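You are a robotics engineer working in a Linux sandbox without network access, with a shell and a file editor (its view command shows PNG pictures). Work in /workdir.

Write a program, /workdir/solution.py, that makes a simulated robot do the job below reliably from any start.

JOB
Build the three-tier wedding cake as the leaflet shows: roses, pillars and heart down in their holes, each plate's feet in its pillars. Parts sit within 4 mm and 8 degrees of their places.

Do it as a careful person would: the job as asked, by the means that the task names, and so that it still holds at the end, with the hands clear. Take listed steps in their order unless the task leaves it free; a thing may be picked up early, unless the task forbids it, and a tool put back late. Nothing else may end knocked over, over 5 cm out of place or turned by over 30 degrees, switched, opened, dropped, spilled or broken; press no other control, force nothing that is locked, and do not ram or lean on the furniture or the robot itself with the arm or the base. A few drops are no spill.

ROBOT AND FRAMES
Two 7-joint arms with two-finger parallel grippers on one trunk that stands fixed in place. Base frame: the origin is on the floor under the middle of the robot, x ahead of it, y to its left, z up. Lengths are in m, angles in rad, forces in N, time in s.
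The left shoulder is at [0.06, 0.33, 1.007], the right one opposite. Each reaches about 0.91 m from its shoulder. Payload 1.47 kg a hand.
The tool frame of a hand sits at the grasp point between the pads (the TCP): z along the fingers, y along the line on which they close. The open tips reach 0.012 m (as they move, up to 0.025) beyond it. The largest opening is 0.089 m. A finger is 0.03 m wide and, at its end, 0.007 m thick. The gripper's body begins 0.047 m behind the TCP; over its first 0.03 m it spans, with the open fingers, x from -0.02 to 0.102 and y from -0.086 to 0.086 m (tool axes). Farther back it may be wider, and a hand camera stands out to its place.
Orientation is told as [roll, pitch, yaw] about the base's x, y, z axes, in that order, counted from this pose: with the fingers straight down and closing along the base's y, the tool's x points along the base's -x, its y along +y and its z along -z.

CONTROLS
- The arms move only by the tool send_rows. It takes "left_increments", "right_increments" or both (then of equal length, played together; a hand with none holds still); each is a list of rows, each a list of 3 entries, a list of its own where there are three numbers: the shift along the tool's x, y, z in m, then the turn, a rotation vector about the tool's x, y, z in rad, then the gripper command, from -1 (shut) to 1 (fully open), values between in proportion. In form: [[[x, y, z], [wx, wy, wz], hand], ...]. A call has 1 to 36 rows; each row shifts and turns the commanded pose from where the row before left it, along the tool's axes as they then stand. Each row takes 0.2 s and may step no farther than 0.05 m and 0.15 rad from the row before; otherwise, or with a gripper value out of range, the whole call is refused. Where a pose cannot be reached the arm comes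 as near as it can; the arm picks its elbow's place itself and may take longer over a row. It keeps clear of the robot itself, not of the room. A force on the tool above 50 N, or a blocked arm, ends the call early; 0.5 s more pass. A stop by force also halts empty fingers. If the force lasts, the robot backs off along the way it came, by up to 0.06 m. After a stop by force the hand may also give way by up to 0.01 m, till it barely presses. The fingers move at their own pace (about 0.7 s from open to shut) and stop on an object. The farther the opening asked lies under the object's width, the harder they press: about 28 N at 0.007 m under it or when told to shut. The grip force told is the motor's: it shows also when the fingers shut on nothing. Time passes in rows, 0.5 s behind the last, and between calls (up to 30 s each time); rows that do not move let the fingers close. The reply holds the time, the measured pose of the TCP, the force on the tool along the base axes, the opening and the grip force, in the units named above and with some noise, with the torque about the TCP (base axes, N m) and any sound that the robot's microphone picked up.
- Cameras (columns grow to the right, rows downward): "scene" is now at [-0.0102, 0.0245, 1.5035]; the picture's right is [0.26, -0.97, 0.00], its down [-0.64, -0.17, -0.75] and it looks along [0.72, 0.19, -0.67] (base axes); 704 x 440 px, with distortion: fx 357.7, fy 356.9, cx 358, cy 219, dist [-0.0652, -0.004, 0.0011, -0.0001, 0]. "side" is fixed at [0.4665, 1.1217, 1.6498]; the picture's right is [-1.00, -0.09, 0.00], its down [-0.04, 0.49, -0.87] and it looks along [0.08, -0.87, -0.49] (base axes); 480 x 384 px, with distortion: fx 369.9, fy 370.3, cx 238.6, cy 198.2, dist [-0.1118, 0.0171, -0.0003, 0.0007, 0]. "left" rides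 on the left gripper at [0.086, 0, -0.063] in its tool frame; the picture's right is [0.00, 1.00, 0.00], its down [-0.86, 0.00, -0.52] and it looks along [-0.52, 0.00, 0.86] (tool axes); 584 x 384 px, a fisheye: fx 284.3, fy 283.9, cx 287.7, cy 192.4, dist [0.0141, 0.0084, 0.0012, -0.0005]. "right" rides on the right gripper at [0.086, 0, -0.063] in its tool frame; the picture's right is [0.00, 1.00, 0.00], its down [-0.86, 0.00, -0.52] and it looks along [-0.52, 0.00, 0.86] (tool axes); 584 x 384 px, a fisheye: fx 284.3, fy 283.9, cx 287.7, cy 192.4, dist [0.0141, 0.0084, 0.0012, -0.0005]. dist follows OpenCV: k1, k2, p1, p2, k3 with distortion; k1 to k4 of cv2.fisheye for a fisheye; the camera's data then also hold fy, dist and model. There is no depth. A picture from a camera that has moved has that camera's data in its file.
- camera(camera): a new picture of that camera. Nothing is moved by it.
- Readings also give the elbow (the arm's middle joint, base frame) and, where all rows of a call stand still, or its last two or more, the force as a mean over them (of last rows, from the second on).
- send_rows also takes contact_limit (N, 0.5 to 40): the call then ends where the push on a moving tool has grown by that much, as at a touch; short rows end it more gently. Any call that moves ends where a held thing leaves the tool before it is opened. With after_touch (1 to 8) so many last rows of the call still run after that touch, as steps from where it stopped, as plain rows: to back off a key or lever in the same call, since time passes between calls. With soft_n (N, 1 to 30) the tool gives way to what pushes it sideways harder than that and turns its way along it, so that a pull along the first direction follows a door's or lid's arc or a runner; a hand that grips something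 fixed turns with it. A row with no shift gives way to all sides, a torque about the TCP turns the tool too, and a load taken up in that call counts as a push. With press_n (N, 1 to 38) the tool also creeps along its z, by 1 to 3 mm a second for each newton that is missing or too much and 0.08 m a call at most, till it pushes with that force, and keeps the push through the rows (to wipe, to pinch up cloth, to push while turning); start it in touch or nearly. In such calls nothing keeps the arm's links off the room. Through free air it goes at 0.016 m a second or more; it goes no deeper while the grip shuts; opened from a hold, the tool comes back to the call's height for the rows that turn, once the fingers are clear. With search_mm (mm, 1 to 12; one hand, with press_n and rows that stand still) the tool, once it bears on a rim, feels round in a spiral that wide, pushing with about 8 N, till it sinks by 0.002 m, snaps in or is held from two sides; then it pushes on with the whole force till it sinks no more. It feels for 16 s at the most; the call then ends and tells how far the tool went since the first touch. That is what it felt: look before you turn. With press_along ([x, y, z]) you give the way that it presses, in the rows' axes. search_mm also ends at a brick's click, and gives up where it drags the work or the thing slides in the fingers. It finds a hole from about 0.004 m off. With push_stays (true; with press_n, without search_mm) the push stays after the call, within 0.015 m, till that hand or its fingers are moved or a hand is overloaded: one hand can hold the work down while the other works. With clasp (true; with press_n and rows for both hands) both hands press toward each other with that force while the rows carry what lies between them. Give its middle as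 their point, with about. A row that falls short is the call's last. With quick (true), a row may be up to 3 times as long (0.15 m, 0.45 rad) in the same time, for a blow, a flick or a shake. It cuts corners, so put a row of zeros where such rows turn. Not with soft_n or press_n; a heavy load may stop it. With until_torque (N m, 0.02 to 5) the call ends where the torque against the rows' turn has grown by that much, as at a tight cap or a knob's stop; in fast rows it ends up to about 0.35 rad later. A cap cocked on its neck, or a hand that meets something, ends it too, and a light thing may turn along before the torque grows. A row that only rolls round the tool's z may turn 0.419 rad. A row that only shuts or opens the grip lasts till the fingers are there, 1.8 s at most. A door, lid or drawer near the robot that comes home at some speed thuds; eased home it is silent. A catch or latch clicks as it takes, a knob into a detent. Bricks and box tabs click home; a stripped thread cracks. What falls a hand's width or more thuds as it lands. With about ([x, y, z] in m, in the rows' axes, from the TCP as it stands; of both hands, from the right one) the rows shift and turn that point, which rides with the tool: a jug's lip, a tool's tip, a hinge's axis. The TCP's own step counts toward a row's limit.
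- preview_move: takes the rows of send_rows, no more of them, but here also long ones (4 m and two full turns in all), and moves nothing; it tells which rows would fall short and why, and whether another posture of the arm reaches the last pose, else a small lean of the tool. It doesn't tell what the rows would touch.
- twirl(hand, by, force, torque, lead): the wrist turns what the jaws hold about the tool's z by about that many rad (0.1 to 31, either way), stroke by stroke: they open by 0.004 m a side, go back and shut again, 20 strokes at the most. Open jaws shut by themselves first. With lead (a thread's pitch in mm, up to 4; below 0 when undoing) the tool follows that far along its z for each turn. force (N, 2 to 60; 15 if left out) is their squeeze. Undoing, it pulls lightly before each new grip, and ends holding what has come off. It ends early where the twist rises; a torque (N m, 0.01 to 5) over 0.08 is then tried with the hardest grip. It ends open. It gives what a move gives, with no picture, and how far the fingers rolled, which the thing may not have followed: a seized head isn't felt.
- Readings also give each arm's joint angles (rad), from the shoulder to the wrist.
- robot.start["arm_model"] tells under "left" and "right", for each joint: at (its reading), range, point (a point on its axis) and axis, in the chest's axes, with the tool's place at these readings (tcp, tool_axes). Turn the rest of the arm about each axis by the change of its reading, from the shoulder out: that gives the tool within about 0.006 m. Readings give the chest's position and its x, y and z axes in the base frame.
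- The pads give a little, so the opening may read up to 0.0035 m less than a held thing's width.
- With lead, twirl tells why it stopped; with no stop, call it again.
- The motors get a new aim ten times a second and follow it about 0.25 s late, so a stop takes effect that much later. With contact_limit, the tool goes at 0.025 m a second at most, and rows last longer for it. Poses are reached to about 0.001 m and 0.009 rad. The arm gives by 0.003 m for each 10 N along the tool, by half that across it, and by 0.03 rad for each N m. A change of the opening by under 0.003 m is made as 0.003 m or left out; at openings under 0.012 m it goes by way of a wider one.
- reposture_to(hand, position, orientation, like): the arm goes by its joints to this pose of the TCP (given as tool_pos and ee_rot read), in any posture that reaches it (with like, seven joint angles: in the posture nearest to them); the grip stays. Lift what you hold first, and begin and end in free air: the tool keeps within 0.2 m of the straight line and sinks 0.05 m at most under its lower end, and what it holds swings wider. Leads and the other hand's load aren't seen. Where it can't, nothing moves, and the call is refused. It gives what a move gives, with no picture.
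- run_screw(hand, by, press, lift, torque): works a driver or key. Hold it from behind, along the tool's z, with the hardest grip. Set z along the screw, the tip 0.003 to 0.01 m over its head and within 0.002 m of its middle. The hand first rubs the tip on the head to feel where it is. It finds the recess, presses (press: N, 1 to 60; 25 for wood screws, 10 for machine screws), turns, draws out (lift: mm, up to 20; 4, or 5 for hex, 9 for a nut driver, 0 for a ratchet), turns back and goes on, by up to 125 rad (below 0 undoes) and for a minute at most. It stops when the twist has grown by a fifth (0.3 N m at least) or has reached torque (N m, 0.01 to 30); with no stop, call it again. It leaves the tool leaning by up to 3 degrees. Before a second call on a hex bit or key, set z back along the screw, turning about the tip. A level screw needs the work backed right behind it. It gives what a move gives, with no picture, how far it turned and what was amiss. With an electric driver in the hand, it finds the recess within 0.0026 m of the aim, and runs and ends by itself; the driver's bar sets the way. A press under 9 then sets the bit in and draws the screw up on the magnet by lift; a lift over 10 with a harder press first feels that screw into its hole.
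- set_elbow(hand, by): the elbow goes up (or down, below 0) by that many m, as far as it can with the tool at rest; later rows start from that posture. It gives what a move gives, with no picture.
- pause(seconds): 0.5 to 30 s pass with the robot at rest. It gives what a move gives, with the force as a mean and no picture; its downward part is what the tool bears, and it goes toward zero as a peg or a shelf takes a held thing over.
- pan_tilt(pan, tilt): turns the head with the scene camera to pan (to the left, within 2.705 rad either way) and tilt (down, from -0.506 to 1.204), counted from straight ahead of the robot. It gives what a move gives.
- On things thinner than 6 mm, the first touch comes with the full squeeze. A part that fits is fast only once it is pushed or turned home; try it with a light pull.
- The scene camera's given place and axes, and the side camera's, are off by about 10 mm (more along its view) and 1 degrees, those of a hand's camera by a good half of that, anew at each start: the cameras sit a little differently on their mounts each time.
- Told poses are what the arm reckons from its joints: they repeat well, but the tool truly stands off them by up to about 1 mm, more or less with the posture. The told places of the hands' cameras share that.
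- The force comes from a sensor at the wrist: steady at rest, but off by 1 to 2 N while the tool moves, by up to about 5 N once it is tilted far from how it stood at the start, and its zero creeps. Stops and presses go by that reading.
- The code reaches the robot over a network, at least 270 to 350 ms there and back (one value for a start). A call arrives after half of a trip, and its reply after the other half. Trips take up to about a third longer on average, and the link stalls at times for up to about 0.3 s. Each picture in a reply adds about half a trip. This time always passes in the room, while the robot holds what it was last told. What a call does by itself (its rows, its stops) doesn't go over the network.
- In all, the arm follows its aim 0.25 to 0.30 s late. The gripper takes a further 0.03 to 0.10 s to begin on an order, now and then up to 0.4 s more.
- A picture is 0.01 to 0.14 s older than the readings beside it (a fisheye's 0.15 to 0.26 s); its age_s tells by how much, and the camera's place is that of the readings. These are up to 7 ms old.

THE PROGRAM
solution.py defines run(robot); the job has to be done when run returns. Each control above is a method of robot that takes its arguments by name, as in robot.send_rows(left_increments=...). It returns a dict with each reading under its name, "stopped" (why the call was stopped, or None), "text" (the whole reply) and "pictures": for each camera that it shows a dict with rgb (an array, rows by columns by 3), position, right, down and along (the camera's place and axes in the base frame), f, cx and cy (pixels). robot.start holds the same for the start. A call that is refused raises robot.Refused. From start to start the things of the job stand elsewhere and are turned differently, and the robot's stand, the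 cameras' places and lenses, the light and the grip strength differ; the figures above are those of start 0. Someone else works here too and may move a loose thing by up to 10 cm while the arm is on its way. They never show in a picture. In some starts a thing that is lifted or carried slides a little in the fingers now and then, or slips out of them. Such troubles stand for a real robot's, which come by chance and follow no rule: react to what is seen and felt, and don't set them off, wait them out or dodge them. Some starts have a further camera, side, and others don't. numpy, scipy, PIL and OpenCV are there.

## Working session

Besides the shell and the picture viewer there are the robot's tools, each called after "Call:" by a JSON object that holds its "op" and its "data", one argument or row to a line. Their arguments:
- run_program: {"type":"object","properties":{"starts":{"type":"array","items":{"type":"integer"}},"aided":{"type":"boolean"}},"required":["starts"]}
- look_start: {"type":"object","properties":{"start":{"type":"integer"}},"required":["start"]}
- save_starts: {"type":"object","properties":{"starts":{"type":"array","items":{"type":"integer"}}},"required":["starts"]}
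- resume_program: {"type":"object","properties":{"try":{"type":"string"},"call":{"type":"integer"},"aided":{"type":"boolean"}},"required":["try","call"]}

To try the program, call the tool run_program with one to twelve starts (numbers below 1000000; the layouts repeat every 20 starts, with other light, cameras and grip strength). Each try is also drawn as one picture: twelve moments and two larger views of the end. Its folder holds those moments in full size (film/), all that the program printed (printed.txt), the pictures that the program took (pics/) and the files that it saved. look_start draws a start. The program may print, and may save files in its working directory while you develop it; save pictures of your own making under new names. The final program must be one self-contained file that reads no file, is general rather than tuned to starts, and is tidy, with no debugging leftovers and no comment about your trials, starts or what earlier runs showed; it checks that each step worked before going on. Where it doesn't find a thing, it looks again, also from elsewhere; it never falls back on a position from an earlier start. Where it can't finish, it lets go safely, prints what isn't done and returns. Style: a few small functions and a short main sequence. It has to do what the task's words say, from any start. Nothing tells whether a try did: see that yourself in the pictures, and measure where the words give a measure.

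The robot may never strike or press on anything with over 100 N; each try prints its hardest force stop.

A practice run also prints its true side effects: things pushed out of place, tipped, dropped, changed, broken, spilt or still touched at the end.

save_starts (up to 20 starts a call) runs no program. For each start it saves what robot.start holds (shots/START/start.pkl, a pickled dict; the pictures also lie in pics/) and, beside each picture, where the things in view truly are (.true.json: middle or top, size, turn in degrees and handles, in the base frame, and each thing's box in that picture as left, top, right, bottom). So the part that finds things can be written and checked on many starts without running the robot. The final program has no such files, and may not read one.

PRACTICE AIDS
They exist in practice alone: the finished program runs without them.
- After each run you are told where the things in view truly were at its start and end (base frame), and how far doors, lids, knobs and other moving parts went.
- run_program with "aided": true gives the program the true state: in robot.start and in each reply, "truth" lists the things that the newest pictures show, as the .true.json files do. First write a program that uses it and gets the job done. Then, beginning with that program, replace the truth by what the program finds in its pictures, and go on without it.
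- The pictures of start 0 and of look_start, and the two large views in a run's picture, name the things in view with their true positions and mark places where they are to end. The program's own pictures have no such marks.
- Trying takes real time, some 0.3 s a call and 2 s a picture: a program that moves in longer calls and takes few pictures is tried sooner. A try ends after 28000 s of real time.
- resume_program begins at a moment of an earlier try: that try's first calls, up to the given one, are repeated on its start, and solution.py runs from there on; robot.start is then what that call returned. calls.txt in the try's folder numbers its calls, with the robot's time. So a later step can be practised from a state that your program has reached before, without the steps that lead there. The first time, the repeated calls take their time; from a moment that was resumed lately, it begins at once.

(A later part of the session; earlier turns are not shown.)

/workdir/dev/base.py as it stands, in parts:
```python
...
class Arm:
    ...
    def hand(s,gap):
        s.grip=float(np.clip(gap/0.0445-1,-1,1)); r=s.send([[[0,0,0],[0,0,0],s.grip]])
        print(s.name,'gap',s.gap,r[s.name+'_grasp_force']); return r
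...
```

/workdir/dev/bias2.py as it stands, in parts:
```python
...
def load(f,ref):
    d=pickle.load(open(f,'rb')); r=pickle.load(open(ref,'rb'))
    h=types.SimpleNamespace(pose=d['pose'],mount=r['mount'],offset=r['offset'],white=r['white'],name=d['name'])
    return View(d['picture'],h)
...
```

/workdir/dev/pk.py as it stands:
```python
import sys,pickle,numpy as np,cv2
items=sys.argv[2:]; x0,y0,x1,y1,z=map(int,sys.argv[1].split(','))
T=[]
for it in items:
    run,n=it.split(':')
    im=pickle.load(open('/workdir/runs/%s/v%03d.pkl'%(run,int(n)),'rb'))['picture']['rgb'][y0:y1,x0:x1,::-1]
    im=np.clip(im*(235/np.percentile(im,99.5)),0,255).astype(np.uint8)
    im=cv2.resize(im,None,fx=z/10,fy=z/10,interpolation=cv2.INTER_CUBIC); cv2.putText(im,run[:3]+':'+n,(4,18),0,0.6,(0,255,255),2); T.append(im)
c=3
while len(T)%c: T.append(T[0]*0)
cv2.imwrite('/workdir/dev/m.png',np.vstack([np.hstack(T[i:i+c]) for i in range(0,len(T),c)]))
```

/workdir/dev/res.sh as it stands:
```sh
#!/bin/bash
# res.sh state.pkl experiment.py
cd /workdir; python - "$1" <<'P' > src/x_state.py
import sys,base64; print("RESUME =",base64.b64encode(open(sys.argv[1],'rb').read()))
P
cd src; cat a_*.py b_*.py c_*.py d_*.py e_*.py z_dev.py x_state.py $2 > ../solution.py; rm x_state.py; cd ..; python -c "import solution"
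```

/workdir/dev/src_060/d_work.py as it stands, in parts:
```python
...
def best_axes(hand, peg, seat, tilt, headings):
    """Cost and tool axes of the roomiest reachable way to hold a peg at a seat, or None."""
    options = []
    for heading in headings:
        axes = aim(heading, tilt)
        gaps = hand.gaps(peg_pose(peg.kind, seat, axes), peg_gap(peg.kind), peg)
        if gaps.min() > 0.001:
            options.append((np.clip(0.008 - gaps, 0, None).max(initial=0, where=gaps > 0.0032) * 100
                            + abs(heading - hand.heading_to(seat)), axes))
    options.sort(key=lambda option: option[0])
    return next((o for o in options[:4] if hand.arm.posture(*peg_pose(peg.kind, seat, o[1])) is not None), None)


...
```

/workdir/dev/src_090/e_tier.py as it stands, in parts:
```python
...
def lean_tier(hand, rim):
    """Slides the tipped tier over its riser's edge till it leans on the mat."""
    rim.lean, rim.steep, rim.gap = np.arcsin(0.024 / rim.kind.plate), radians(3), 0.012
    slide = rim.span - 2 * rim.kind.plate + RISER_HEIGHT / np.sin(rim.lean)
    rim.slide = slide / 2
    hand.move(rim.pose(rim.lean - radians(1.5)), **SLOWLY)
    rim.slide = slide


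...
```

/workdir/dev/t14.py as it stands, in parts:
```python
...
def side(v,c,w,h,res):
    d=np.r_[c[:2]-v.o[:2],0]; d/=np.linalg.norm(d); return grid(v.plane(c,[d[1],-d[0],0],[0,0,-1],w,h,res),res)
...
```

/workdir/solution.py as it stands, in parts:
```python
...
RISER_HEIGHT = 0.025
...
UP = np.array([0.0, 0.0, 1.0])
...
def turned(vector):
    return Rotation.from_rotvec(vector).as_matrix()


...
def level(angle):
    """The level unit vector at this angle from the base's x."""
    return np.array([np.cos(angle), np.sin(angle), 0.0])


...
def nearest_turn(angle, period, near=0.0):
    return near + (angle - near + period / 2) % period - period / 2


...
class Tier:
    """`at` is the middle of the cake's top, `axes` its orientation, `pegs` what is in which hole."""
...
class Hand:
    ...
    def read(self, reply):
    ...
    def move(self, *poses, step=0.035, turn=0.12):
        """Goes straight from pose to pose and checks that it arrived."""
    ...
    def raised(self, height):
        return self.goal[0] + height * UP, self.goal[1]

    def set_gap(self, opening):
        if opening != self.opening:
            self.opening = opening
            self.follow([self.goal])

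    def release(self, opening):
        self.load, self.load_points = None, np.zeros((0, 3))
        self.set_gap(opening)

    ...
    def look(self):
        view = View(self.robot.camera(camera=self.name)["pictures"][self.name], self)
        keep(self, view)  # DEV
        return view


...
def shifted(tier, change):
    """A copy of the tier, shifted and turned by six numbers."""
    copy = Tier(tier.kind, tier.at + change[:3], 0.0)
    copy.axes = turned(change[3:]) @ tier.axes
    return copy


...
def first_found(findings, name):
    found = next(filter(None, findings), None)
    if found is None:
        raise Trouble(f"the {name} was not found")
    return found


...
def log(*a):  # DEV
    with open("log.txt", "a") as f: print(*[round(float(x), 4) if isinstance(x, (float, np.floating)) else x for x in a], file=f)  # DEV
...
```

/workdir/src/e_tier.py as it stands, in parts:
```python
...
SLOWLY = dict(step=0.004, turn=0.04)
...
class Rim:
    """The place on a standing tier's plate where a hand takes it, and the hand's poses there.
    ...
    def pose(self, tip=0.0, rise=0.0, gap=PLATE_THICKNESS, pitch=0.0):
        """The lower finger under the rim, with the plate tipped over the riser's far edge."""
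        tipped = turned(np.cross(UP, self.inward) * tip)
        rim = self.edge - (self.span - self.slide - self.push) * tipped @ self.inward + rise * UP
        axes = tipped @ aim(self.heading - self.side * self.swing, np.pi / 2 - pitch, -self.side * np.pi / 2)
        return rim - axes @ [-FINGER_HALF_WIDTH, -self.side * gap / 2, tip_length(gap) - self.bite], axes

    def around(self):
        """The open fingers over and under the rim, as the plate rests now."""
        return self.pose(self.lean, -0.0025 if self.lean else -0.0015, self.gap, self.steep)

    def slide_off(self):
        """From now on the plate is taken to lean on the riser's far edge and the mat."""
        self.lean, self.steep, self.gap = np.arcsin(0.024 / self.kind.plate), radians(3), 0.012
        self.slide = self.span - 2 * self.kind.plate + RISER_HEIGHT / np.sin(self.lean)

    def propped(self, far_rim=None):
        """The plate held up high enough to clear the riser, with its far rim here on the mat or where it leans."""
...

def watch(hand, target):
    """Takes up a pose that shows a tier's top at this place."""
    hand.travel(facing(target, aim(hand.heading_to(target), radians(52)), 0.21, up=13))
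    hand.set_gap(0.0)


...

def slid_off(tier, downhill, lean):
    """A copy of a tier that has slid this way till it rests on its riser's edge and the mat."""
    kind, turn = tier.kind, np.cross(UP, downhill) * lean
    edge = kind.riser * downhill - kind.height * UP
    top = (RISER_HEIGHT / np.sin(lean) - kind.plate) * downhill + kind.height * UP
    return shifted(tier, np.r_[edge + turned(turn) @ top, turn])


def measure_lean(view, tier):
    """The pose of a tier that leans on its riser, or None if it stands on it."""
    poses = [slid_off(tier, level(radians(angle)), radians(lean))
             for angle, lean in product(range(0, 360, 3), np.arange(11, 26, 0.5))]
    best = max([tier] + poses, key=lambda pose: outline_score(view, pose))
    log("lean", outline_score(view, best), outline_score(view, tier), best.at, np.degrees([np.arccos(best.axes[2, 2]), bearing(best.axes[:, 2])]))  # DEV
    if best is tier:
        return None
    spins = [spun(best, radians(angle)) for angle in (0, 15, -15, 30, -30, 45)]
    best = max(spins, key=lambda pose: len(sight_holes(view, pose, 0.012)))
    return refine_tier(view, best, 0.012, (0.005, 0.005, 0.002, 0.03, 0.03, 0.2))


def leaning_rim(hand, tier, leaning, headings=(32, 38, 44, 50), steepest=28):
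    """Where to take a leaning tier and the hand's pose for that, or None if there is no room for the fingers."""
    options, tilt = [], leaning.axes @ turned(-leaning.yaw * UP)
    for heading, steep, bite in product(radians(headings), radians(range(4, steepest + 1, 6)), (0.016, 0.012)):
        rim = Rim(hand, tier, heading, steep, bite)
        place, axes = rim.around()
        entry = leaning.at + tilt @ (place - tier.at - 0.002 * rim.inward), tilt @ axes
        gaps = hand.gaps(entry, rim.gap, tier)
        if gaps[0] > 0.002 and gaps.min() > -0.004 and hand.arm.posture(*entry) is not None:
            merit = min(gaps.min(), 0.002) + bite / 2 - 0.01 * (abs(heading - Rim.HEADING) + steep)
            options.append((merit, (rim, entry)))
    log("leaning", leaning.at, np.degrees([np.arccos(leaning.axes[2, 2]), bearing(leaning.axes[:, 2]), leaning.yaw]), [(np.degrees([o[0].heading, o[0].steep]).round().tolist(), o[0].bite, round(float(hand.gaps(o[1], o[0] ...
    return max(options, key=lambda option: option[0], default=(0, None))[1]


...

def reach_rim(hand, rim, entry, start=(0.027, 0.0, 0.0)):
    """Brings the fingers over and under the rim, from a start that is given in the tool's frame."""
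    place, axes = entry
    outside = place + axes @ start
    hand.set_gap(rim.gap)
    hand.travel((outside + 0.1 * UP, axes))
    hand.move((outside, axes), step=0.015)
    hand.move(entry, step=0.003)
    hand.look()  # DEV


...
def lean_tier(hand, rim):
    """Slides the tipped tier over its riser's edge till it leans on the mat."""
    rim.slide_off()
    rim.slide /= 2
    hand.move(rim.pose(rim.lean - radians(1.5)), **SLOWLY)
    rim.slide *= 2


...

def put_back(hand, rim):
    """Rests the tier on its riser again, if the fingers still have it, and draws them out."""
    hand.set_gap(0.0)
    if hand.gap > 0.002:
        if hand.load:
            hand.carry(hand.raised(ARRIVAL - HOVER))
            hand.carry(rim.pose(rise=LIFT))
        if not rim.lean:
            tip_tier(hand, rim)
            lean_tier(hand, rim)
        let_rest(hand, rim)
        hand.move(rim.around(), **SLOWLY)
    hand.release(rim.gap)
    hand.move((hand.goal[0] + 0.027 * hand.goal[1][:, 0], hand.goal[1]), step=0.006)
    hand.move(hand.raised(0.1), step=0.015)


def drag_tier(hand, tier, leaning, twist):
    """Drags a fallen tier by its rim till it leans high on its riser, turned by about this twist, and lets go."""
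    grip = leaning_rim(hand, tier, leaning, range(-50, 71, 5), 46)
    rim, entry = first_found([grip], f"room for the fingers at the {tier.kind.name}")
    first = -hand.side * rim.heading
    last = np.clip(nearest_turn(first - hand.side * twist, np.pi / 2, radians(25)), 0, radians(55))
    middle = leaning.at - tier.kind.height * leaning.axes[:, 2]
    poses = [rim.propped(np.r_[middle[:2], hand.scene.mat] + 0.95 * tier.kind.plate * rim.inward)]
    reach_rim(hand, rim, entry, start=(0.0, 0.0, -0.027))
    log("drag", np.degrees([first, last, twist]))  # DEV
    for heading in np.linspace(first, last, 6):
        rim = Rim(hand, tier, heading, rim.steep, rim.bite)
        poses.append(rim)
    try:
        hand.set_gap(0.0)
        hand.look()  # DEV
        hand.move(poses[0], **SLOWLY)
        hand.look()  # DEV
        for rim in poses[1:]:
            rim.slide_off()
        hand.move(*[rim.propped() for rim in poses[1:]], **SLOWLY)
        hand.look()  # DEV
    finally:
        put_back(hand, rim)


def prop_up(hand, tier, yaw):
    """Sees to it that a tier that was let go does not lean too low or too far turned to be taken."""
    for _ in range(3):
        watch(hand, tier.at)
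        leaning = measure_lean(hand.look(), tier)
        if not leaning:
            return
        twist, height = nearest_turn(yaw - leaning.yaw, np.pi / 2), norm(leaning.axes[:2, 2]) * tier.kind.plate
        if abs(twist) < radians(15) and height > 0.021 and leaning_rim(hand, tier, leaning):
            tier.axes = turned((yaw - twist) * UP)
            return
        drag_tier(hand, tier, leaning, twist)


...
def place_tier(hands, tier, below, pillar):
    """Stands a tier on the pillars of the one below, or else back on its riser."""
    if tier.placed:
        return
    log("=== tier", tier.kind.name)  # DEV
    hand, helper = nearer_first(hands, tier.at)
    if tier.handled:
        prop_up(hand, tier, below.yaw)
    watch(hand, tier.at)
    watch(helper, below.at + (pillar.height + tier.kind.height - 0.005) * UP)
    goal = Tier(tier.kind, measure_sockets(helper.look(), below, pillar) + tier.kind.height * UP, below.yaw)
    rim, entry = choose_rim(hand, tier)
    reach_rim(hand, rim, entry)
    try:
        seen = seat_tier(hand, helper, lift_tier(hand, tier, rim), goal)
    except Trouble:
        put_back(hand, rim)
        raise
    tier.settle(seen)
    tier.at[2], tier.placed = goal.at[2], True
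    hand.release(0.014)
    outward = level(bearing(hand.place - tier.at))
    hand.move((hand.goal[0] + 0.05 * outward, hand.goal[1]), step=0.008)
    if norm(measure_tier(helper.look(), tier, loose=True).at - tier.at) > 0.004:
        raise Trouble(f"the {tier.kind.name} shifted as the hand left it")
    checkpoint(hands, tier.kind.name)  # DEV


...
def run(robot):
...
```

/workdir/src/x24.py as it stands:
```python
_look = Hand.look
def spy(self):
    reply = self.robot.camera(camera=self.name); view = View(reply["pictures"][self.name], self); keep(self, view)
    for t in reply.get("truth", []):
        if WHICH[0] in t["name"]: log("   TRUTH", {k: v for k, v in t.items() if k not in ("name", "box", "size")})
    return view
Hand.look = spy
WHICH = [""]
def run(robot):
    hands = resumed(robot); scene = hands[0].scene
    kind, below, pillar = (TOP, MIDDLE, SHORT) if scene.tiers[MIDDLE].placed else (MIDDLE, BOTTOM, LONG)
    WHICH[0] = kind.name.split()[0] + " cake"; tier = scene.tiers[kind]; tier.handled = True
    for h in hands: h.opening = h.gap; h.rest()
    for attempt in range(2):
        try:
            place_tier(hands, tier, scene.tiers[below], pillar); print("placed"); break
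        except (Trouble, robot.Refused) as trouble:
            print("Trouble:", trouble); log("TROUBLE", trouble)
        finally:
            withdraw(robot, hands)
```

View /workdir/dev/m.png

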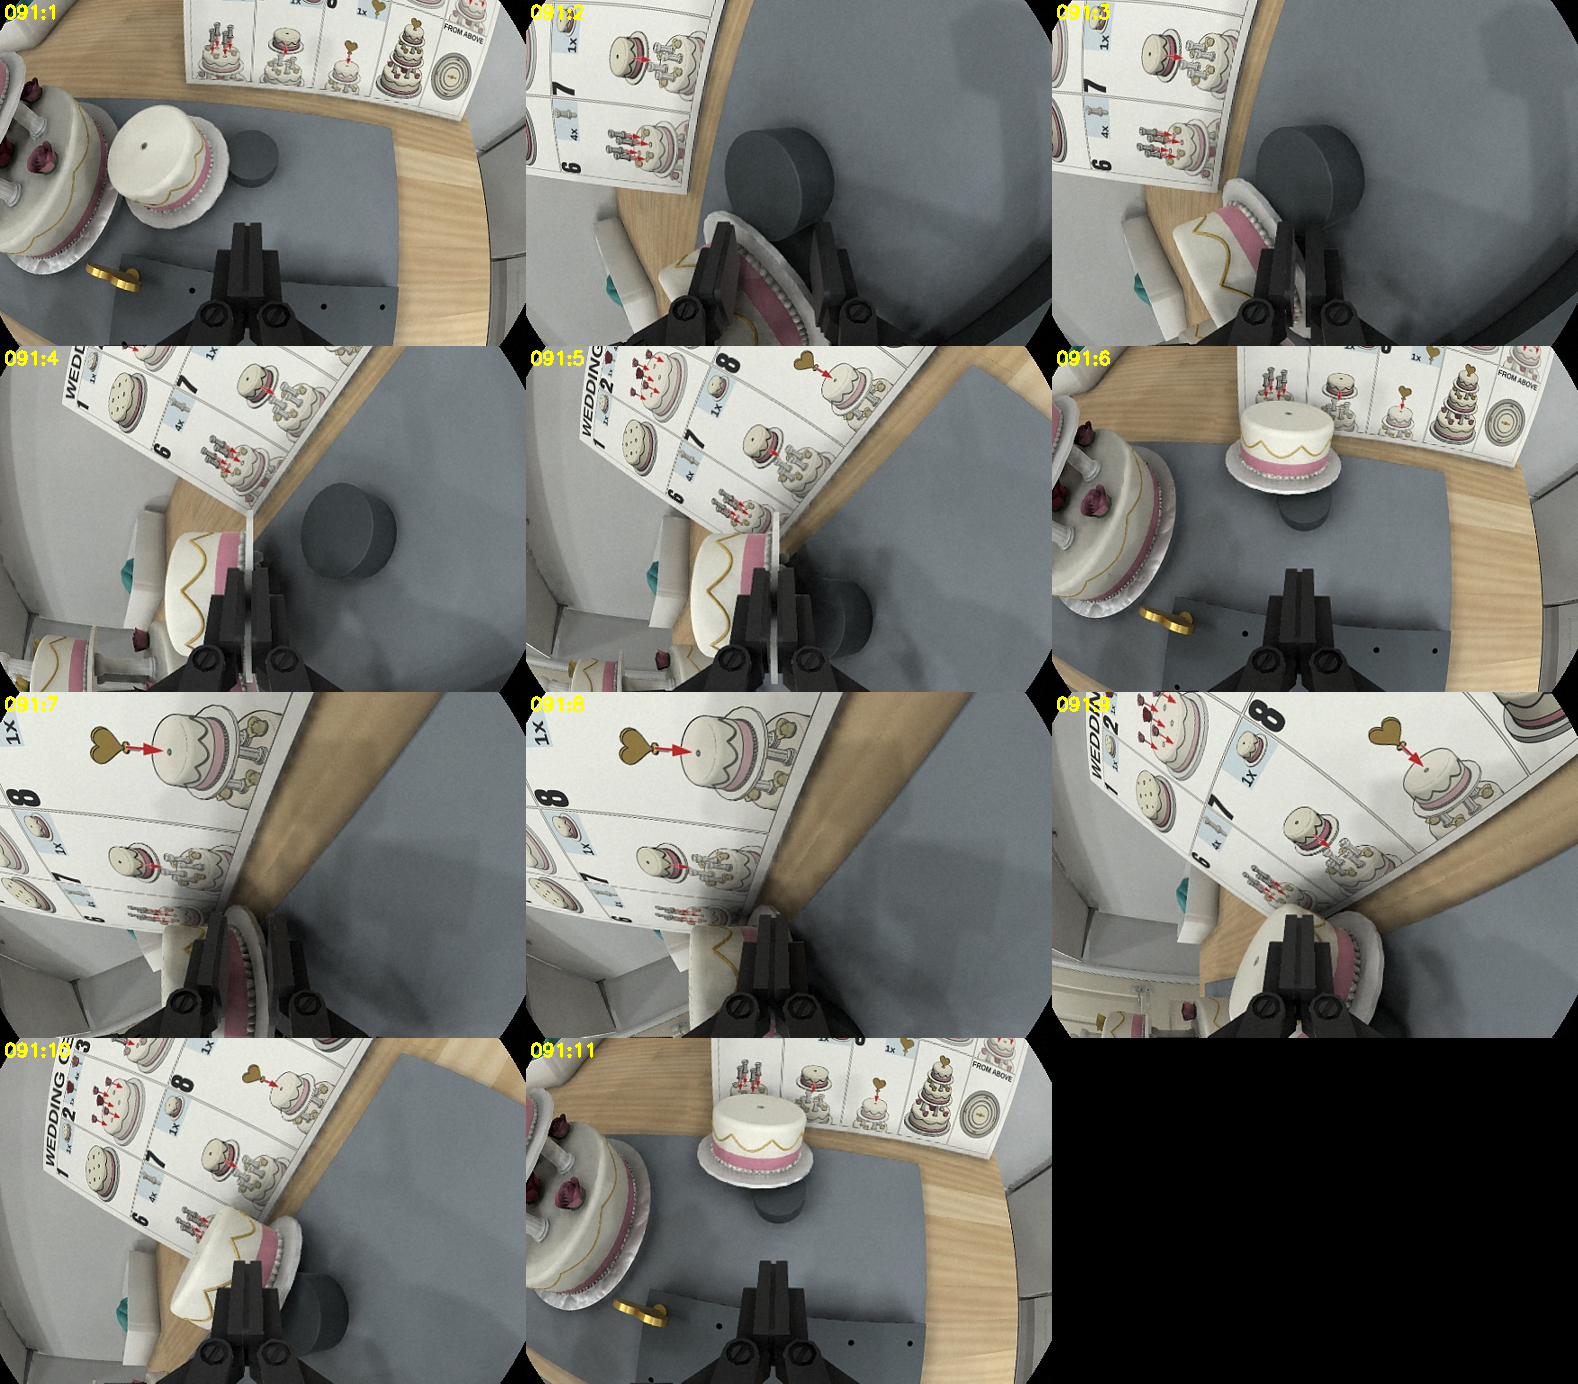

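```bash
cd /workdir && awk '/=== tier top/{c++} c>=1' runs/088_start58321/log.txt | grep "^right\|leaning\|TROUBLE\|===" | sed 's/err \[[^]]*\]//' | cut -c1-170 | awk 'NR<=22 || (NR>=46 && NR<=72)'; python - <<'E'
import sys; sys.path.insert(0,'/workdir/dev')
import pickle,numpy as np
np.set_printoptions(precision=3,suppress=True,linewidth=200)
a=pickle.load(open('/workdir/dev/state_068.pkl','rb'))['hands'][1][4]
print(a['points'],a['axes'],a['tcp'],a['zero'])
E
```

```text
=== tier top tier
right reposture [ 0.7126 -0.2451  0.8858]  q [ 0.1   0.49  0.04  2.14  0.04 -0.4  -0.05] dq 0.05 gap 0.0379 t 843.9 
right rows 1 at [ 0.7125 -0.2434  0.886 ]  q [ 0.11  0.49  0.04  2.14  0.05 -0.4  -0.05] F [-0.9  0.6  0.7] gap 0.0379 t 845.7 G 0.0 
right rows 1 at [ 0.7126 -0.243   0.8861]  q [ 0.11  0.49  0.04  2.14  0.05 -0.4  -0.05] F [-0.9  0.8  0.6] gap 0.0 t 847.2 G 22.0 
right rows 1 at [ 0.7127 -0.2429  0.886 ]  q [ 0.11  0.49  0.04  2.14  0.05 -0.4  -0.05] F [-1.   0.9  0.7] gap 0.0268 t 855.1 G 0.1 
right reposture [ 0.7828 -0.282   0.8784]  q [-0.46  0.75  0.65  1.79  0.42 -0.12 -0.13] dq 0.01 gap 0.0268 t 857.0 
right reposture [ 0.8525 -0.3218  0.8713]  q [-0.44  0.98  0.62  1.35  0.76  0.22  0.06] dq 0.01 gap 0.0268 t 858.5 
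right rows 1 at [ 0.8523 -0.3221  0.8709]  q [-0.44  0.98  0.62  1.35  0.76  0.22  0.06] F [-1.2  0.7  0.7] gap 0.0268 t 859.6 G 0.0 
right rows 7 at [ 0.8525 -0.3219  0.7712]  q [-0.46  1.23  0.71  1.25  0.75  0.14 -0.12] F [-1.2  0.7  0.8] gap 0.0268 t 861.9 G 0.1 
right rows 9 at [ 0.8386 -0.2991  0.7713]  q [-0.49  1.21  0.78  1.34  0.78  0.05 -0.17] F [-1.1  0.3  0.6] gap 0.0268 t 864.6 G 0.1 
right rows 1 at [ 0.8411 -0.3011  0.7765]  q [-0.49  1.21  0.79  1.34  0.78  0.05 -0.18] F [ 1.2 -0.5  5.1] gap 0.0079 t 866.2 G 28.4 
right rows 12 at [ 0.8331 -0.2973  0.7933]  q [-0.85  1.8   1.48  1.49  0.4  -0.15 -0.84] F [-1.9  1.   0. ] gap 0.004 t 869.5 G 25.9 
right rows 8 at [ 0.8334 -0.3029  0.8146]  q [-0.91  1.96  1.61  1.48  0.42 -0.01 -0.81] F [-1.9  0.9 -0.7] gap 0.004 t 871.9 G 25.9 
right rows 17 at [ 0.833  -0.3037  1.0395]  q [-0.93  1.46  1.64  1.61  0.61 -0.14 -0.5 ] F [-1.7  0.8 -0.8] gap 0.004 t 876.2 G 26.7 
right rows 20 at [ 0.7834 -0.05    1.0406]  q [-0.47  1.69  1.87  1.65  0.4  -0.58 -0.57] F [-1.7  0.8 -0.6] gap 0.004 t 881.2 G 26.1 
right rows 9 at [ 0.785  -0.0449  1.0065]  q [-0.43  1.8   1.87  1.65  0.26 -0.63 -0.55] F [-1.6  0.7 -0.6] gap 0.004 t 884.7 G 25.5 
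right rows 1 at [ 0.785  -0.0452  1.006 ]  q [-0.42  1.8   1.88  1.65  0.25 -0.64 -0.55] F [-1.8  0.9 -0.6] gap 0.004 t 886.2 G 25.7 
right rows 5 at [ 0.7854 -0.0455  1.0391]  q [-0.42  1.71  1.88  1.64  0.32 -0.65 -0.53] F [-1.8  0.7 -0.7] gap 0.004 t 888.1 G 26.3 
right rows 36 at [ 0.8329 -0.3021  0.8296]  q [-0.91  1.93  1.62  1.5   0.48 -0.02 -0.83] F [-1.8  1.1 -0.3] gap 0.004 t 896.4 G 26.4 
right rows 1 at [ 0.8335 -0.3024  0.8155]  q [-0.9   1.95  1.61  1.48  0.46 -0.   -0.84] F [-1.5  0.6 -0.3] gap 0.004 t 897.5 G 26.2 
right rows 8 at [ 0.8333 -0.2973  0.7941]  q [-0.85  1.8   1.49  1.49  0.43 -0.15 -0.87] F [-1.2  1.   0.9] gap 0.004 t 899.9 G 26.1 
right rows 4 at [ 0.8347 -0.2832  0.7932]  q [-0.82  1.78  1.48  1.48  0.42 -0.2  -0.87] F [-1.4  1.1  0.9] gap 0.004 t 901.5 G 25.9 
leaning [ 0.835  -0.175   0.8126] [20.     87.     -0.5166] [([32.0, 4.0], 0.016, 5.1), ([32.0, 10.0], 0.016, 6.2), ([38.0, 4.0], 0.016, 5.1)]
right rows 1 at [ 0.7124 -0.2442  0.8866]  q [ 0.13  0.49  0.    2.15  0.01 -0.4  -0.01] F [-0.9  0.3  1. ] gap 0.0161 t 967.1 G 0.1 
right rows 2 at [ 0.652  -0.2518  0.9167]  q [ 0.13  0.27  0.01  2.39  0.01 -0.43 -0.01] F [-1.2  0.4  0.9] gap 0.0161 t 968.6 G 0.1 
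right reposture [ 0.7192 -0.2859  0.9171]  q [-0.94  0.82  1.13  2.15  0.21 -0.39 -0.3 ] dq 0.03 gap 0.0161 t 971.0 
right reposture [ 0.785  -0.3186  0.9166]  q [-1.04  1.39  1.43  1.84  0.47 -0.27 -0.56] dq 0.05 gap 0.0161 t 972.7 
right rows 2 at [ 0.8372 -0.2894  0.902 ]  q [-0.82  1.41  1.36  1.58  0.45 -0.22 -0.54] F [-1.5  0.7  1.1] gap 0.0161 t 973.9 G 0.1 
right rows 7 at [ 0.837  -0.2891  0.8024]  q [-0.8   1.68  1.39  1.5   0.28 -0.21 -0.64] F [-1.8  0.6  1.1] gap 0.0161 t 976.1 G 0.0 
right rows 9 at [ 0.8227 -0.2676  0.7943]  q [-0.81  1.74  1.42  1.57  0.25 -0.3  -0.65] F [-1.8  0.5  1.1] gap 0.0161 t 978.8 G 0.1 
right rows 1 at [ 0.8227 -0.2677  0.7944]  q [-0.81  1.74  1.42  1.57  0.25 -0.3  -0.65] F [-1.4  1.1  1.4] gap 0.004 t 980.6 G 26.3 
right rows 9 at [ 0.8209 -0.3023  0.7956]  q [-0.91  1.79  1.44  1.58  0.23 -0.18 -0.65] F [-1.2  1.   1.1] gap 0.004 t 983.3 G 26.2 
right rows 4 at [ 0.8227 -0.2889  0.7958]  q [-0.87  1.76  1.42  1.57  0.23 -0.22 -0.64] F [-1.4  1.4  0.7] gap 0.004 t 984.9 G 25.8 
right rows 4 at [ 0.825  -0.2762  0.7954]  q [-0.83  1.73  1.41  1.56  0.24 -0.25 -0.64] F [-1.7  0.7 -0.4] gap 0.004 t 986.7 G 26.1 
right rows 1 at [ 0.8253 -0.2763  0.7957]  q [-0.83  1.73  1.41  1.56  0.24 -0.25 -0.64] F [-1.5  0.6  0.9] gap 0.012 t 987.9 G 0.0 
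right rows 15 at [ 0.8384 -0.2624  0.7886]  q [-0.7   1.5   1.17  1.38  0.37  0.08 -0.48] F [-1.6  0.6  0.8] gap 0.012 t 992.2 G 0.2 
right rows 1 at [ 0.8385 -0.2627  0.7883]  q [-0.73  1.57  1.23  1.36  0.35  0.12 -0.53] F [-1.6  1.7  3.2] gap 0.004 t 994.2 G 26.2 
right rows 5 at [ 0.837  -0.2677  0.7959]  q [-0.79  1.69  1.34  1.35  0.42  0.2  -0.64] F [-1.7  0.6 -0.6] gap 0.004 t 996.2 G 26.2 
right rows 5 at [ 0.8369 -0.2671  0.8142]  q [-0.82  1.79  1.44  1.33  0.46  0.28 -0.66] F [-1.9  0.6 -0.6] gap 0.004 t 998.9 G 26.3 
right rows 17 at [ 0.8369 -0.2681  1.0397]  q [-0.87  1.34  1.48  1.48  0.57  0.19 -0.34] F [-1.7  0.8 -0.7] gap 0.004 t 1003.9 G 25.9 
right rows 18 at [ 0.781  -0.0454  1.0396]  q [-0.58  1.49  1.67  1.62  0.53 -0.21 -0.46] F [-1.7  0.5 -0.8] gap 0.004 t 1008.4 G 25.6 
right rows 9 at [ 0.776  -0.0461  1.005 ]  q [-0.54  1.7   1.77  1.69  0.37 -0.44 -0.52] F [-1.6  0.9 -0.6] gap 0.004 t 1011.9 G 26.2 
right rows 1 at [ 0.7759 -0.0457  1.0074]  q [-0.54  1.69  1.77  1.69  0.38 -0.44 -0.52] F [-1.9  0.7 -0.8] gap 0.004 t 1013.4 G 25.8 
right rows 16 at [ 0.7752 -0.0449  0.9933]  q [-0.54  1.73  1.76  1.7   0.35 -0.44 -0.52] F [-1.8  0.7 -0.1] gap 0.004 t 1017.4 G 25.7 
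right rows 1 at [ 0.775  -0.0453  0.9933]  q [-0.54  1.72  1.76  1.7   0.35 -0.43 -0.52] F [-1.8  0.5  0.9] gap 0.0139 t 1019.2 G 0.1 
right rows 7 at [ 0.7758 -0.0956  0.9932]  q [-0.68  1.69  1.72  1.76  0.39 -0.36 -0.5 ] F [-1.7  0.6  1. ] gap 0.0139 t 1021.9 G 0.0 
=== peg heart [ 0.6925 -0.132   0.7606] -> [0.7748 0.033  1.0486]
right rows 2 at [ 0.7314 -0.1365  0.9932]  q [-0.88  1.72  1.71  2.    0.4  -0.4  -0.5 ] F [-1.9  1.   0.9] gap 0.0139 t 1027.5 G 0.0 
right reposture [ 0.7016 -0.1373  0.9678]  q [-0.85  1.14  1.43  2.14  0.33 -0.54 -0.28] dq 0.05 gap 0.0139 t 1029.2 
[[ 0.06  -0.33   1.007]
 [ 0.06  -0.33   1.007]
 [ 0.044 -0.462  1.268]
 [ 0.087 -0.436  1.284]
 [ 0.369 -0.229  1.312]
 [ 0.369 -0.229  1.312]
 [ 0.427 -0.179  1.215]] [[ 0.     0.     1.   ]
 [-0.993  0.117  0.   ]
 [-0.053 -0.451  0.891]
 [-0.578  0.741  0.34 ]
 [ 0.752  0.646 -0.129]
 [-0.652  0.759 -0.001]
 [ 0.003  0.001 -1.   ]] [ 0.428 -0.179  1.065] [ 1.454 -0.471 -0.848  2.033 -0.351  1.439 -2.43 ]
```

```bash
cd /workdir && python - <<'E'
s=open('src/e_tier.py').read()
# back to the plain Rim and lean_tier
old=s[s.index('\n    def slide_off(self):'):s.index('\n\ndef watch(')]
s=s.replace(old,'')
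s=s.replace('''    rim.slide_off()
    rim.slide /= 2
    hand.move(rim.pose(rim.lean - radians(1.5)), **SLOWLY)
    rim.slide *= 2
''','''    rim.lean, rim.steep, rim.gap = np.arcsin(0.024 / rim.kind.plate), radians(3), 0.012
    slide = rim.span - 2 * rim.kind.plate + RISER_HEIGHT / np.sin(rim.lean)
    rim.slide = slide / 2
    hand.move(rim.pose(rim.lean - radians(1.5)), **SLOWLY)
    rim.slide = slide
''')
old=s[s.index('def slid_off('):s.index('def measure_lean(')]
s=s.replace(old,'''def tilted(tier, middle, downhill, lean):
    """A copy of a waiting tier that touches the mat with its rim, the plate's middle so far from the riser's."""
    kind, turn = tier.kind, np.cross(UP, downhill) * lean
    middle = np.r_[middle[:2], kind.plate * np.sin(lean) - RISER_HEIGHT]
    return shifted(tier, np.r_[middle + kind.height * (turned(turn) @ UP - UP), turn])


def slid_off(tier, downhill, lean):
    """A copy of a waiting tier that has slid this way till it rests on its riser's edge and the mat."""
    away = tier.kind.riser + RISER_HEIGHT / np.tan(lean) - tier.kind.plate * np.cos(lean)
    return tilted(tier, away * downhill, downhill, lean)


def taken_along(pose, tier, leaning):
    """The hand's pose at a leaning tier that matches this one at the tier on its riser."""
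    tilt = leaning.axes @ turned(-leaning.yaw * UP)
    return leaning.at + tilt @ (pose[0] - tier.at), tilt @ pose[1]


''')
s=s.replace('''    options, tilt = [], leaning.axes @ turned(-leaning.yaw * UP)
    for heading''','''    options = []
    for heading''')
s=s.replace('''        entry = leaning.at + tilt @ (place - tier.at - 0.002 * rim.inward), tilt @ axes
''','''        entry = taken_along((place - 0.002 * rim.inward, axes), tier, leaning)
''')
s=s.replace('''def reach_rim(hand, rim, entry, start=(0.027, 0.0, 0.0)):
    """Brings the fingers over and under the rim, from a start that is given in the tool's frame."""
    place, axes = entry
    outside = place + axes @ start
''','''def reach_rim(hand, rim, entry, side):
    """Brings the fingers over and under the rim, from this side."""
    place, axes = entry
    outside = place + 0.027 * side
''')
s=s.replace('''    reach_rim(hand, rim, entry)
    try:
        seen''','''    reach_rim(hand, rim, entry, entry[1][:, 0])
    try:
        seen''')
s=s.replace('''def put_back(hand, rim):''','''def leave_rim(hand, opening):
    hand.release(opening)
    hand.move((hand.goal[0] + 0.027 * hand.goal[1][:, 0], hand.goal[1]), step=0.006)
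    hand.move(hand.raised(0.1), step=0.015)


def put_back(hand, rim):''')
s=s.replace('''        hand.move(rim.around(), **SLOWLY)
    hand.release(rim.gap)
    hand.move((hand.goal[0] + 0.027 * hand.goal[1][:, 0], hand.goal[1]), step=0.006)
    hand.move(hand.raised(0.1), step=0.015)
''','''        hand.move(rim.around(), **SLOWLY)
    leave_rim(hand, rim.gap)
''')
old=s[s.index('def drag_tier('):s.index('def prop_up(')]
s=s.replace(old,'''def propped(hand, tier, rim, heading, middle=None):
    """The hand's pose that holds a tier's rim up, clear of the riser. By default it is right over the riser's edge."""
    downhill = level(-hand.side * (heading + radians(25)))
    middle = (tier.kind.riser + 0.007) * downhill if middle is None else middle
    held = tilted(tier, middle, downhill, np.arcsin(0.034 / tier.kind.plate))
    return taken_along(Rim(hand, tier, heading, rim.steep, rim.bite).pose(), tier, held)


def drag_tier(hand, tier, leaning, twist):
    """Drags a fallen tier by its rim till it leans high on its riser, turned by about this twist, and lets go."""
    grip = leaning_rim(hand, tier, leaning, range(-50, 71, 5), 46)
    rim, entry = first_found([grip], f"room for the fingers at the {tier.kind.name}")
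    first = -hand.side * rim.heading
    last = np.clip(nearest_turn(first - hand.side * twist, np.pi / 2, radians(25)), radians(-10), radians(55))
    middle = leaning.at - tier.kind.height * leaning.axes[:, 2] - tier.at
    log("drag", np.degrees([first, last, twist]))  # DEV
    reach_rim(hand, rim, entry, -rim.inward)
    try:
        hand.set_gap(0.0)
        hand.look()  # DEV
        hand.move(propped(hand, tier, rim, first, middle), **SLOWLY)
        hand.look()  # DEV
        if hand.gap > 0.002:
            hand.move(*[propped(hand, tier, rim, heading) for heading in np.linspace(first, last, 5)], **SLOWLY)
            hand.look()  # DEV
    finally:
        leave_rim(hand, 0.04)


''')
open('src/e_tier.py','w').write(s)
E
python - <<'E'
import sys,importlib.util,numpy as np,subprocess
subprocess.run('cd /workdir && ./mk.sh final',shell=True)
sys.path.insert(0,'/workdir'); sys.path.insert(0,'/workdir/dev')
import solution as S, final_e as O
t=S.Tier(S.TOP,[.8,.1,.8],.1); a=S.slid_off(t,S.level(1),.3); b=O.slid_off(t,S.level(1),.3); print(a.at-b.at,abs(a.axes-b.axes).max())
E
dev/res.sh dev/state_068.pkl x24.py
```

```text
1391 solution.py
[0. 0. 0.] 0.0
```

Call:
{"op": "resume_program", "data": {
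  "try": "068_start264805",
  "call": 413
}}

```text
start 264805: the program ran to its end; ended at 922 s after 95 calls; force stops 0; side effects: none; picture: runs/092_start264805/film.png
truly, at the start (base frame, m): bottom cake tier middle [0.777, 0.035, 0.779], turned -90.0 degrees; pink sugar rose middle [0.627, -0.37, 0.762], turned -90.0 degrees; pink sugar rose middle [0.627, -0.31, 0.762], turned -90.0 degrees; pink sugar rose middle [0.627, -0.25, 0.762], turned -90.0 degrees; pink sugar rose middle [0.627, -0.19, 0.762], turned -90.0 degrees; large red sugar rose middle [0.627, -0.13, 0.765], turned -90.0 degrees; long pillar middle [0.682, 0.21, 0.783], turned -90.0 degrees; long pillar middle [0.682, 0.272, 0.783], turned -90.0 degrees; long pillar middle [0.682, 0.334, 0.783], turned -90.0 degrees; long pillar middle [0.682, 0.396, 0.783], turned -90.0 degrees; middle cake tier middle [0.822, 0.3, 0.79], turned -90.0 degrees; small yellow sugar rose middle [0.697, -0.37, 0.76], turned -90.0 degrees; small yellow sugar rose middle [0.697, -0.31, 0.76], turned -90.0 degrees; small yellow sugar rose middle [0.697, -0.25, 0.76], turned -90.0 degrees; small yellow sugar rose middle [0.697, -0.19, 0.76], turned -90.0 degrees; short pillar middle [0.617, 0.21, 0.773], turned -90.0 degrees
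truly, at the end (base frame, m): bottom cake tier middle [0.777, 0.035, 0.779], turned -90.0 degrees; pink sugar rose middle [0.699, 0.034, 0.822], turned -90.0 degrees; pink sugar rose middle [0.778, -0.044, 0.822], turned -91.0 degrees; pink sugar rose middle [0.778, 0.114, 0.822], turned -92.0 degrees; pink sugar rose middle [0.856, 0.035, 0.822], turned -92.0 degrees; long pillar middle [0.815, -0.002, 0.843], turned -90.0 degrees; long pillar middle [0.815, 0.072, 0.843], turned -90.0 degrees; long pillar middle [0.741, -0.002, 0.843], turned -90.0 degrees; long pillar middle [0.741, 0.072, 0.843], turned -90.0 degrees; middle cake tier middle [0.778, 0.035, 0.913], turned -90.0 degrees; small yellow sugar rose middle [0.726, 0.036, 0.945], turned -92.0 degrees; small yellow sugar rose middle [0.778, -0.017, 0.945], turned -92.0 degrees; small yellow sugar rose middle [0.779, 0.087, 0.945], turned -88.0 degrees; small yellow sugar rose middle [0.831, 0.035, 0.945], turned -90.0 degrees; short pillar middle [0.804, 0.009, 0.958], turned -90.0 degrees; short pillar middle [0.804, 0.06, 0.958], turned -70.0 degrees
placed
```

```bash
cd /workdir && cat > dev/look.sh <<'E'
#!/bin/bash
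cd /workdir; grep -v "reposture\|rows\|picture" runs/$1/log.txt | cut -c1-230 | head -${3:-50}; grep "stopped" runs/$1/log.txt | cut -c1-60,140-300
python dev/pk.py 0,0,584,384,${4:-7} $(for i in ${2:-$(ls runs/$1/v*.pkl | sed 's/.*\/v0*//; s/.pkl//')}; do echo $1:$i; done)
E
chmod +x dev/look.sh; dev/look.sh 092_start264805
```

```text
=== tier top tier
lean 1.2044 -0.1926 [ 0.8129 -0.1323  0.8066] [ 11.5 105. ]
measured top tier [ 0.8142 -0.1326  0.8067] [-11.1259  -2.9098   0.6847] 1 0.0
garland 0.0028 -4.1763
leaning [ 0.8142 -0.1326  0.8067] [ 11.5    105.      -3.1427] [([15.0, 46.0], 0.012, 2.0), ([20.0, 46.0], 0.012, 0.5), ([15.0, 46.0], 0.016, -0.8)]
drag [15.     18.1645  3.1645]
lean 0.8656 -0.1017 [ 0.8781 -0.1757  0.811 ] [16.5 51. ]
measured top tier [ 0.8808 -0.1749  0.8113] [-12.7605  10.4605   0.6822] 1 0.0002
garland 0.003 -12.3661
leaning [ 0.8808 -0.1749  0.8113] [ 16.5     51.     -12.6496] [([30.0, 10.0], 0.016, 6.2), ([35.0, 10.0], 0.016, 7.2), ([25.0, 10.0], 0.016, 2.3)]
drag [30.     42.6714 12.6714]
lean 1.2465 0.0394 [ 0.8271 -0.1749  0.814 ] [ 20.5 102. ]
measured top tier [ 0.8298 -0.1737  0.8143] [-20.0773  -4.1419   0.6797] 1 0.0001
garland 0.0029 7.7815
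leaning [ 0.8298 -0.1737  0.8143] [ 20.5    102.       8.6916] [([32.0, 10.0], 0.016, 3.4), ([38.0, 4.0], 0.016, 1.2), ([32.0, 16.0], 0.016, 5.8)]
sockets 0.847 [ 0.3  0.9 46. ]
lean 1.1099 0.0444 [ 0.8271 -0.1749  0.814 ] [ 20.5 102. ]
measured top tier [ 0.83   -0.1737  0.8143] [-20.3367  -2.7331   8.5986] 1 0.0
garland 0.0029 -0.5086
leaning [ 0.83   -0.1737  0.8143] [ 20.5    102.       8.4241] [([32.0, 10.0], 0.016, 3.4), ([38.0, 4.0], 0.016, 1.2), ([32.0, 16.0], 0.016, 5.8)]
measured top tier [0.775  0.0385 1.0945] [0.     0.     0.0218] 1 0.0
garland 0.002 3.8515
  held [-60.5 -54.1  54. ]
measured top tier [0.7798 0.036  1.062 ] [0.     0.     0.0218] 1 0.0
garland 0.0022 -0.035
  held [-60.3 -54.3  54.3]
tier down -0.467
measured top tier [0.779  0.0356 1.0498] [0.     0.     0.0218] 1 0.0
garland 0.0024 -0.1426
tier error [-0.0926 -0.5551  0.    ]
measured top tier [0.779  0.0356 1.0498] [ 0.      0.     -0.1208] 1 0.0
garland 0.0024 -0.0808
CHECKPOINT top tier 902.7
```

View /workdir/dev/m.png

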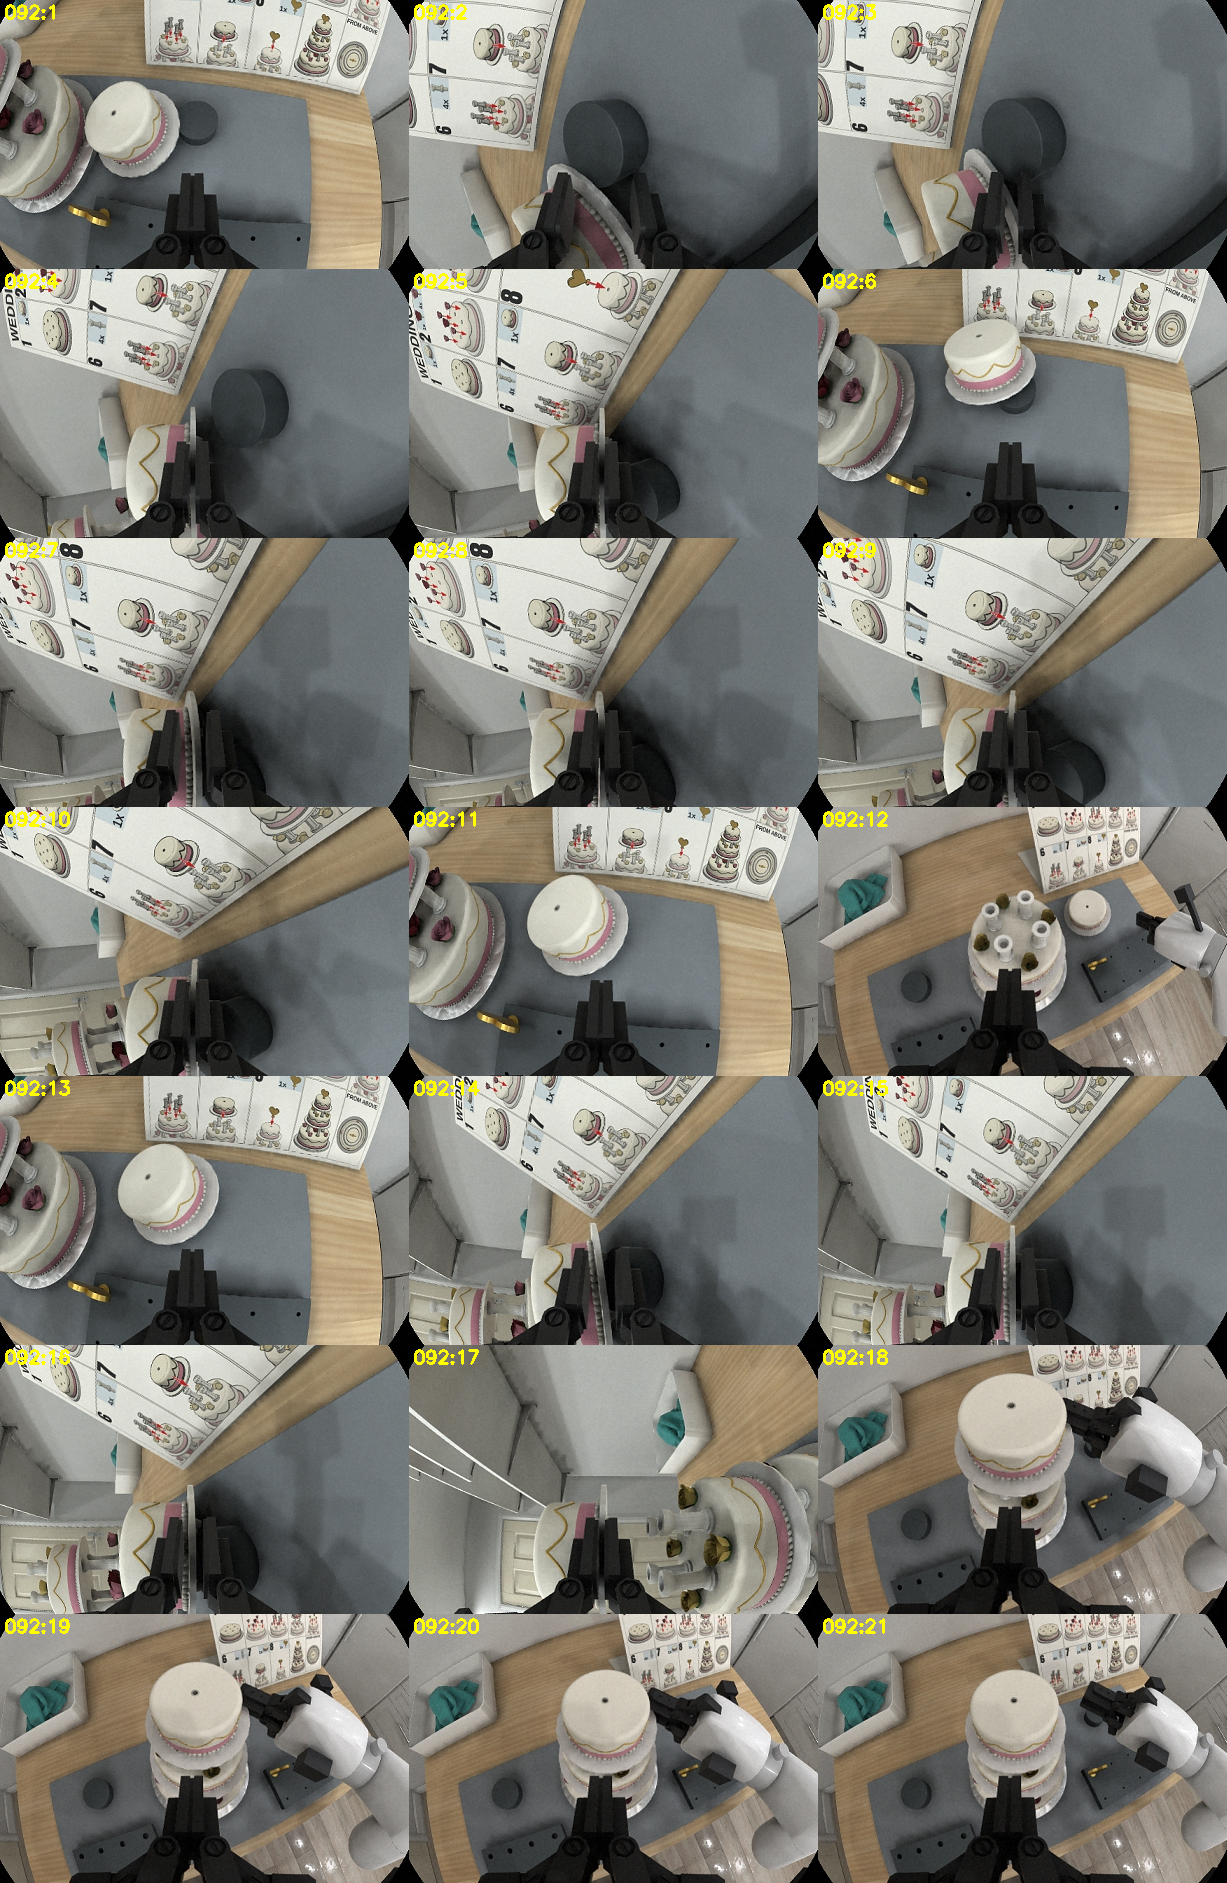

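```bash
cd /workdir && sed -i 's/WHICH\[0\] = kind.name.split()\[0\] + " cake"/WHICH[0] = kind.name.split()[0] + " cake"/' src/x24.py && dev/res.sh runs/088_start186240/state_long_pillar.pkl x24.py
```

```text
(no output)
```

Call:
{"op": "resume_program", "data": {
  "try": "088_start186240",
  "call": 264,
  "aided": true
}}

```text
start 186240: the program ran to its end; ended at 599 s after 99 calls; force stops 0; side effects: none; picture: runs/093_start186240/film.png
truly, at the start (base frame, m): bottom cake tier middle [0.777, 0.056, 0.779], turned -90.0 degrees; pink sugar rose middle [0.626, -0.348, 0.762], turned -90.0 degrees; pink sugar rose middle [0.626, -0.288, 0.762], turned -90.0 degrees; pink sugar rose middle [0.626, -0.228, 0.762], turned -90.0 degrees; pink sugar rose middle [0.627, -0.168, 0.762], turned -90.0 degrees; large red sugar rose middle [0.627, -0.108, 0.765], turned -90.0 degrees; long pillar middle [0.683, 0.232, 0.783], turned -90.0 degrees; long pillar middle [0.683, 0.294, 0.783], turned -90.0 degrees; long pillar middle [0.683, 0.356, 0.783], turned -90.0 degrees; long pillar middle [0.683, 0.418, 0.783], turned -90.0 degrees; middle cake tier middle [0.823, 0.321, 0.79], turned -90.0 degrees; small yellow sugar rose middle [0.696, -0.348, 0.76], turned -90.0 degrees; small yellow sugar rose middle [0.696, -0.288, 0.76], turned -90.0 degrees; small yellow sugar rose middle [0.696, -0.228, 0.76], turned -90.0 degrees; small yellow sugar rose middle [0.697, -0.168, 0.76], turned -90.0 degrees; short pillar middle [0.618, 0.232, 0.773], turned -90.0 degrees
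truly, at the end (base frame, m): bottom cake tier middle [0.777, 0.056, 0.779], turned -90.0 degrees; pink sugar rose middle [0.699, 0.057, 0.822], turned -90.0 degrees; pink sugar rose middle [0.778, -0.022, 0.822], turned -91.0 degrees; pink sugar rose middle [0.778, 0.136, 0.822], turned -93.0 degrees; pink sugar rose middle [0.857, 0.057, 0.822], turned -93.0 degrees; large red sugar rose middle [0.778, 0.057, 0.825], turned -90.0 degrees; long pillar middle [0.814, 0.02, 0.843], turned -114.0 degrees; long pillar middle [0.815, 0.093, 0.843], turned -90.0 degrees; long pillar middle [0.74, 0.019, 0.843], turned -90.0 degrees; long pillar middle [0.741, 0.094, 0.843], turned -91.0 degrees; middle cake tier middle [0.777, 0.056, 0.913], turned -90.0 degrees; small yellow sugar rose middle [0.696, -0.348, 0.76], turned -90.0 degrees; small yellow sugar rose middle [0.696, -0.288, 0.76], turned -90.0 degrees; small yellow sugar rose middle [0.696, -0.228, 0.76], turned -90.0 degrees; small yellow sugar rose middle [0.697, -0.168, 0.76], turned -90.0 degrees; short pillar middle [0.618, 0.232, 0.773], turned -90.0 degrees
placed
```

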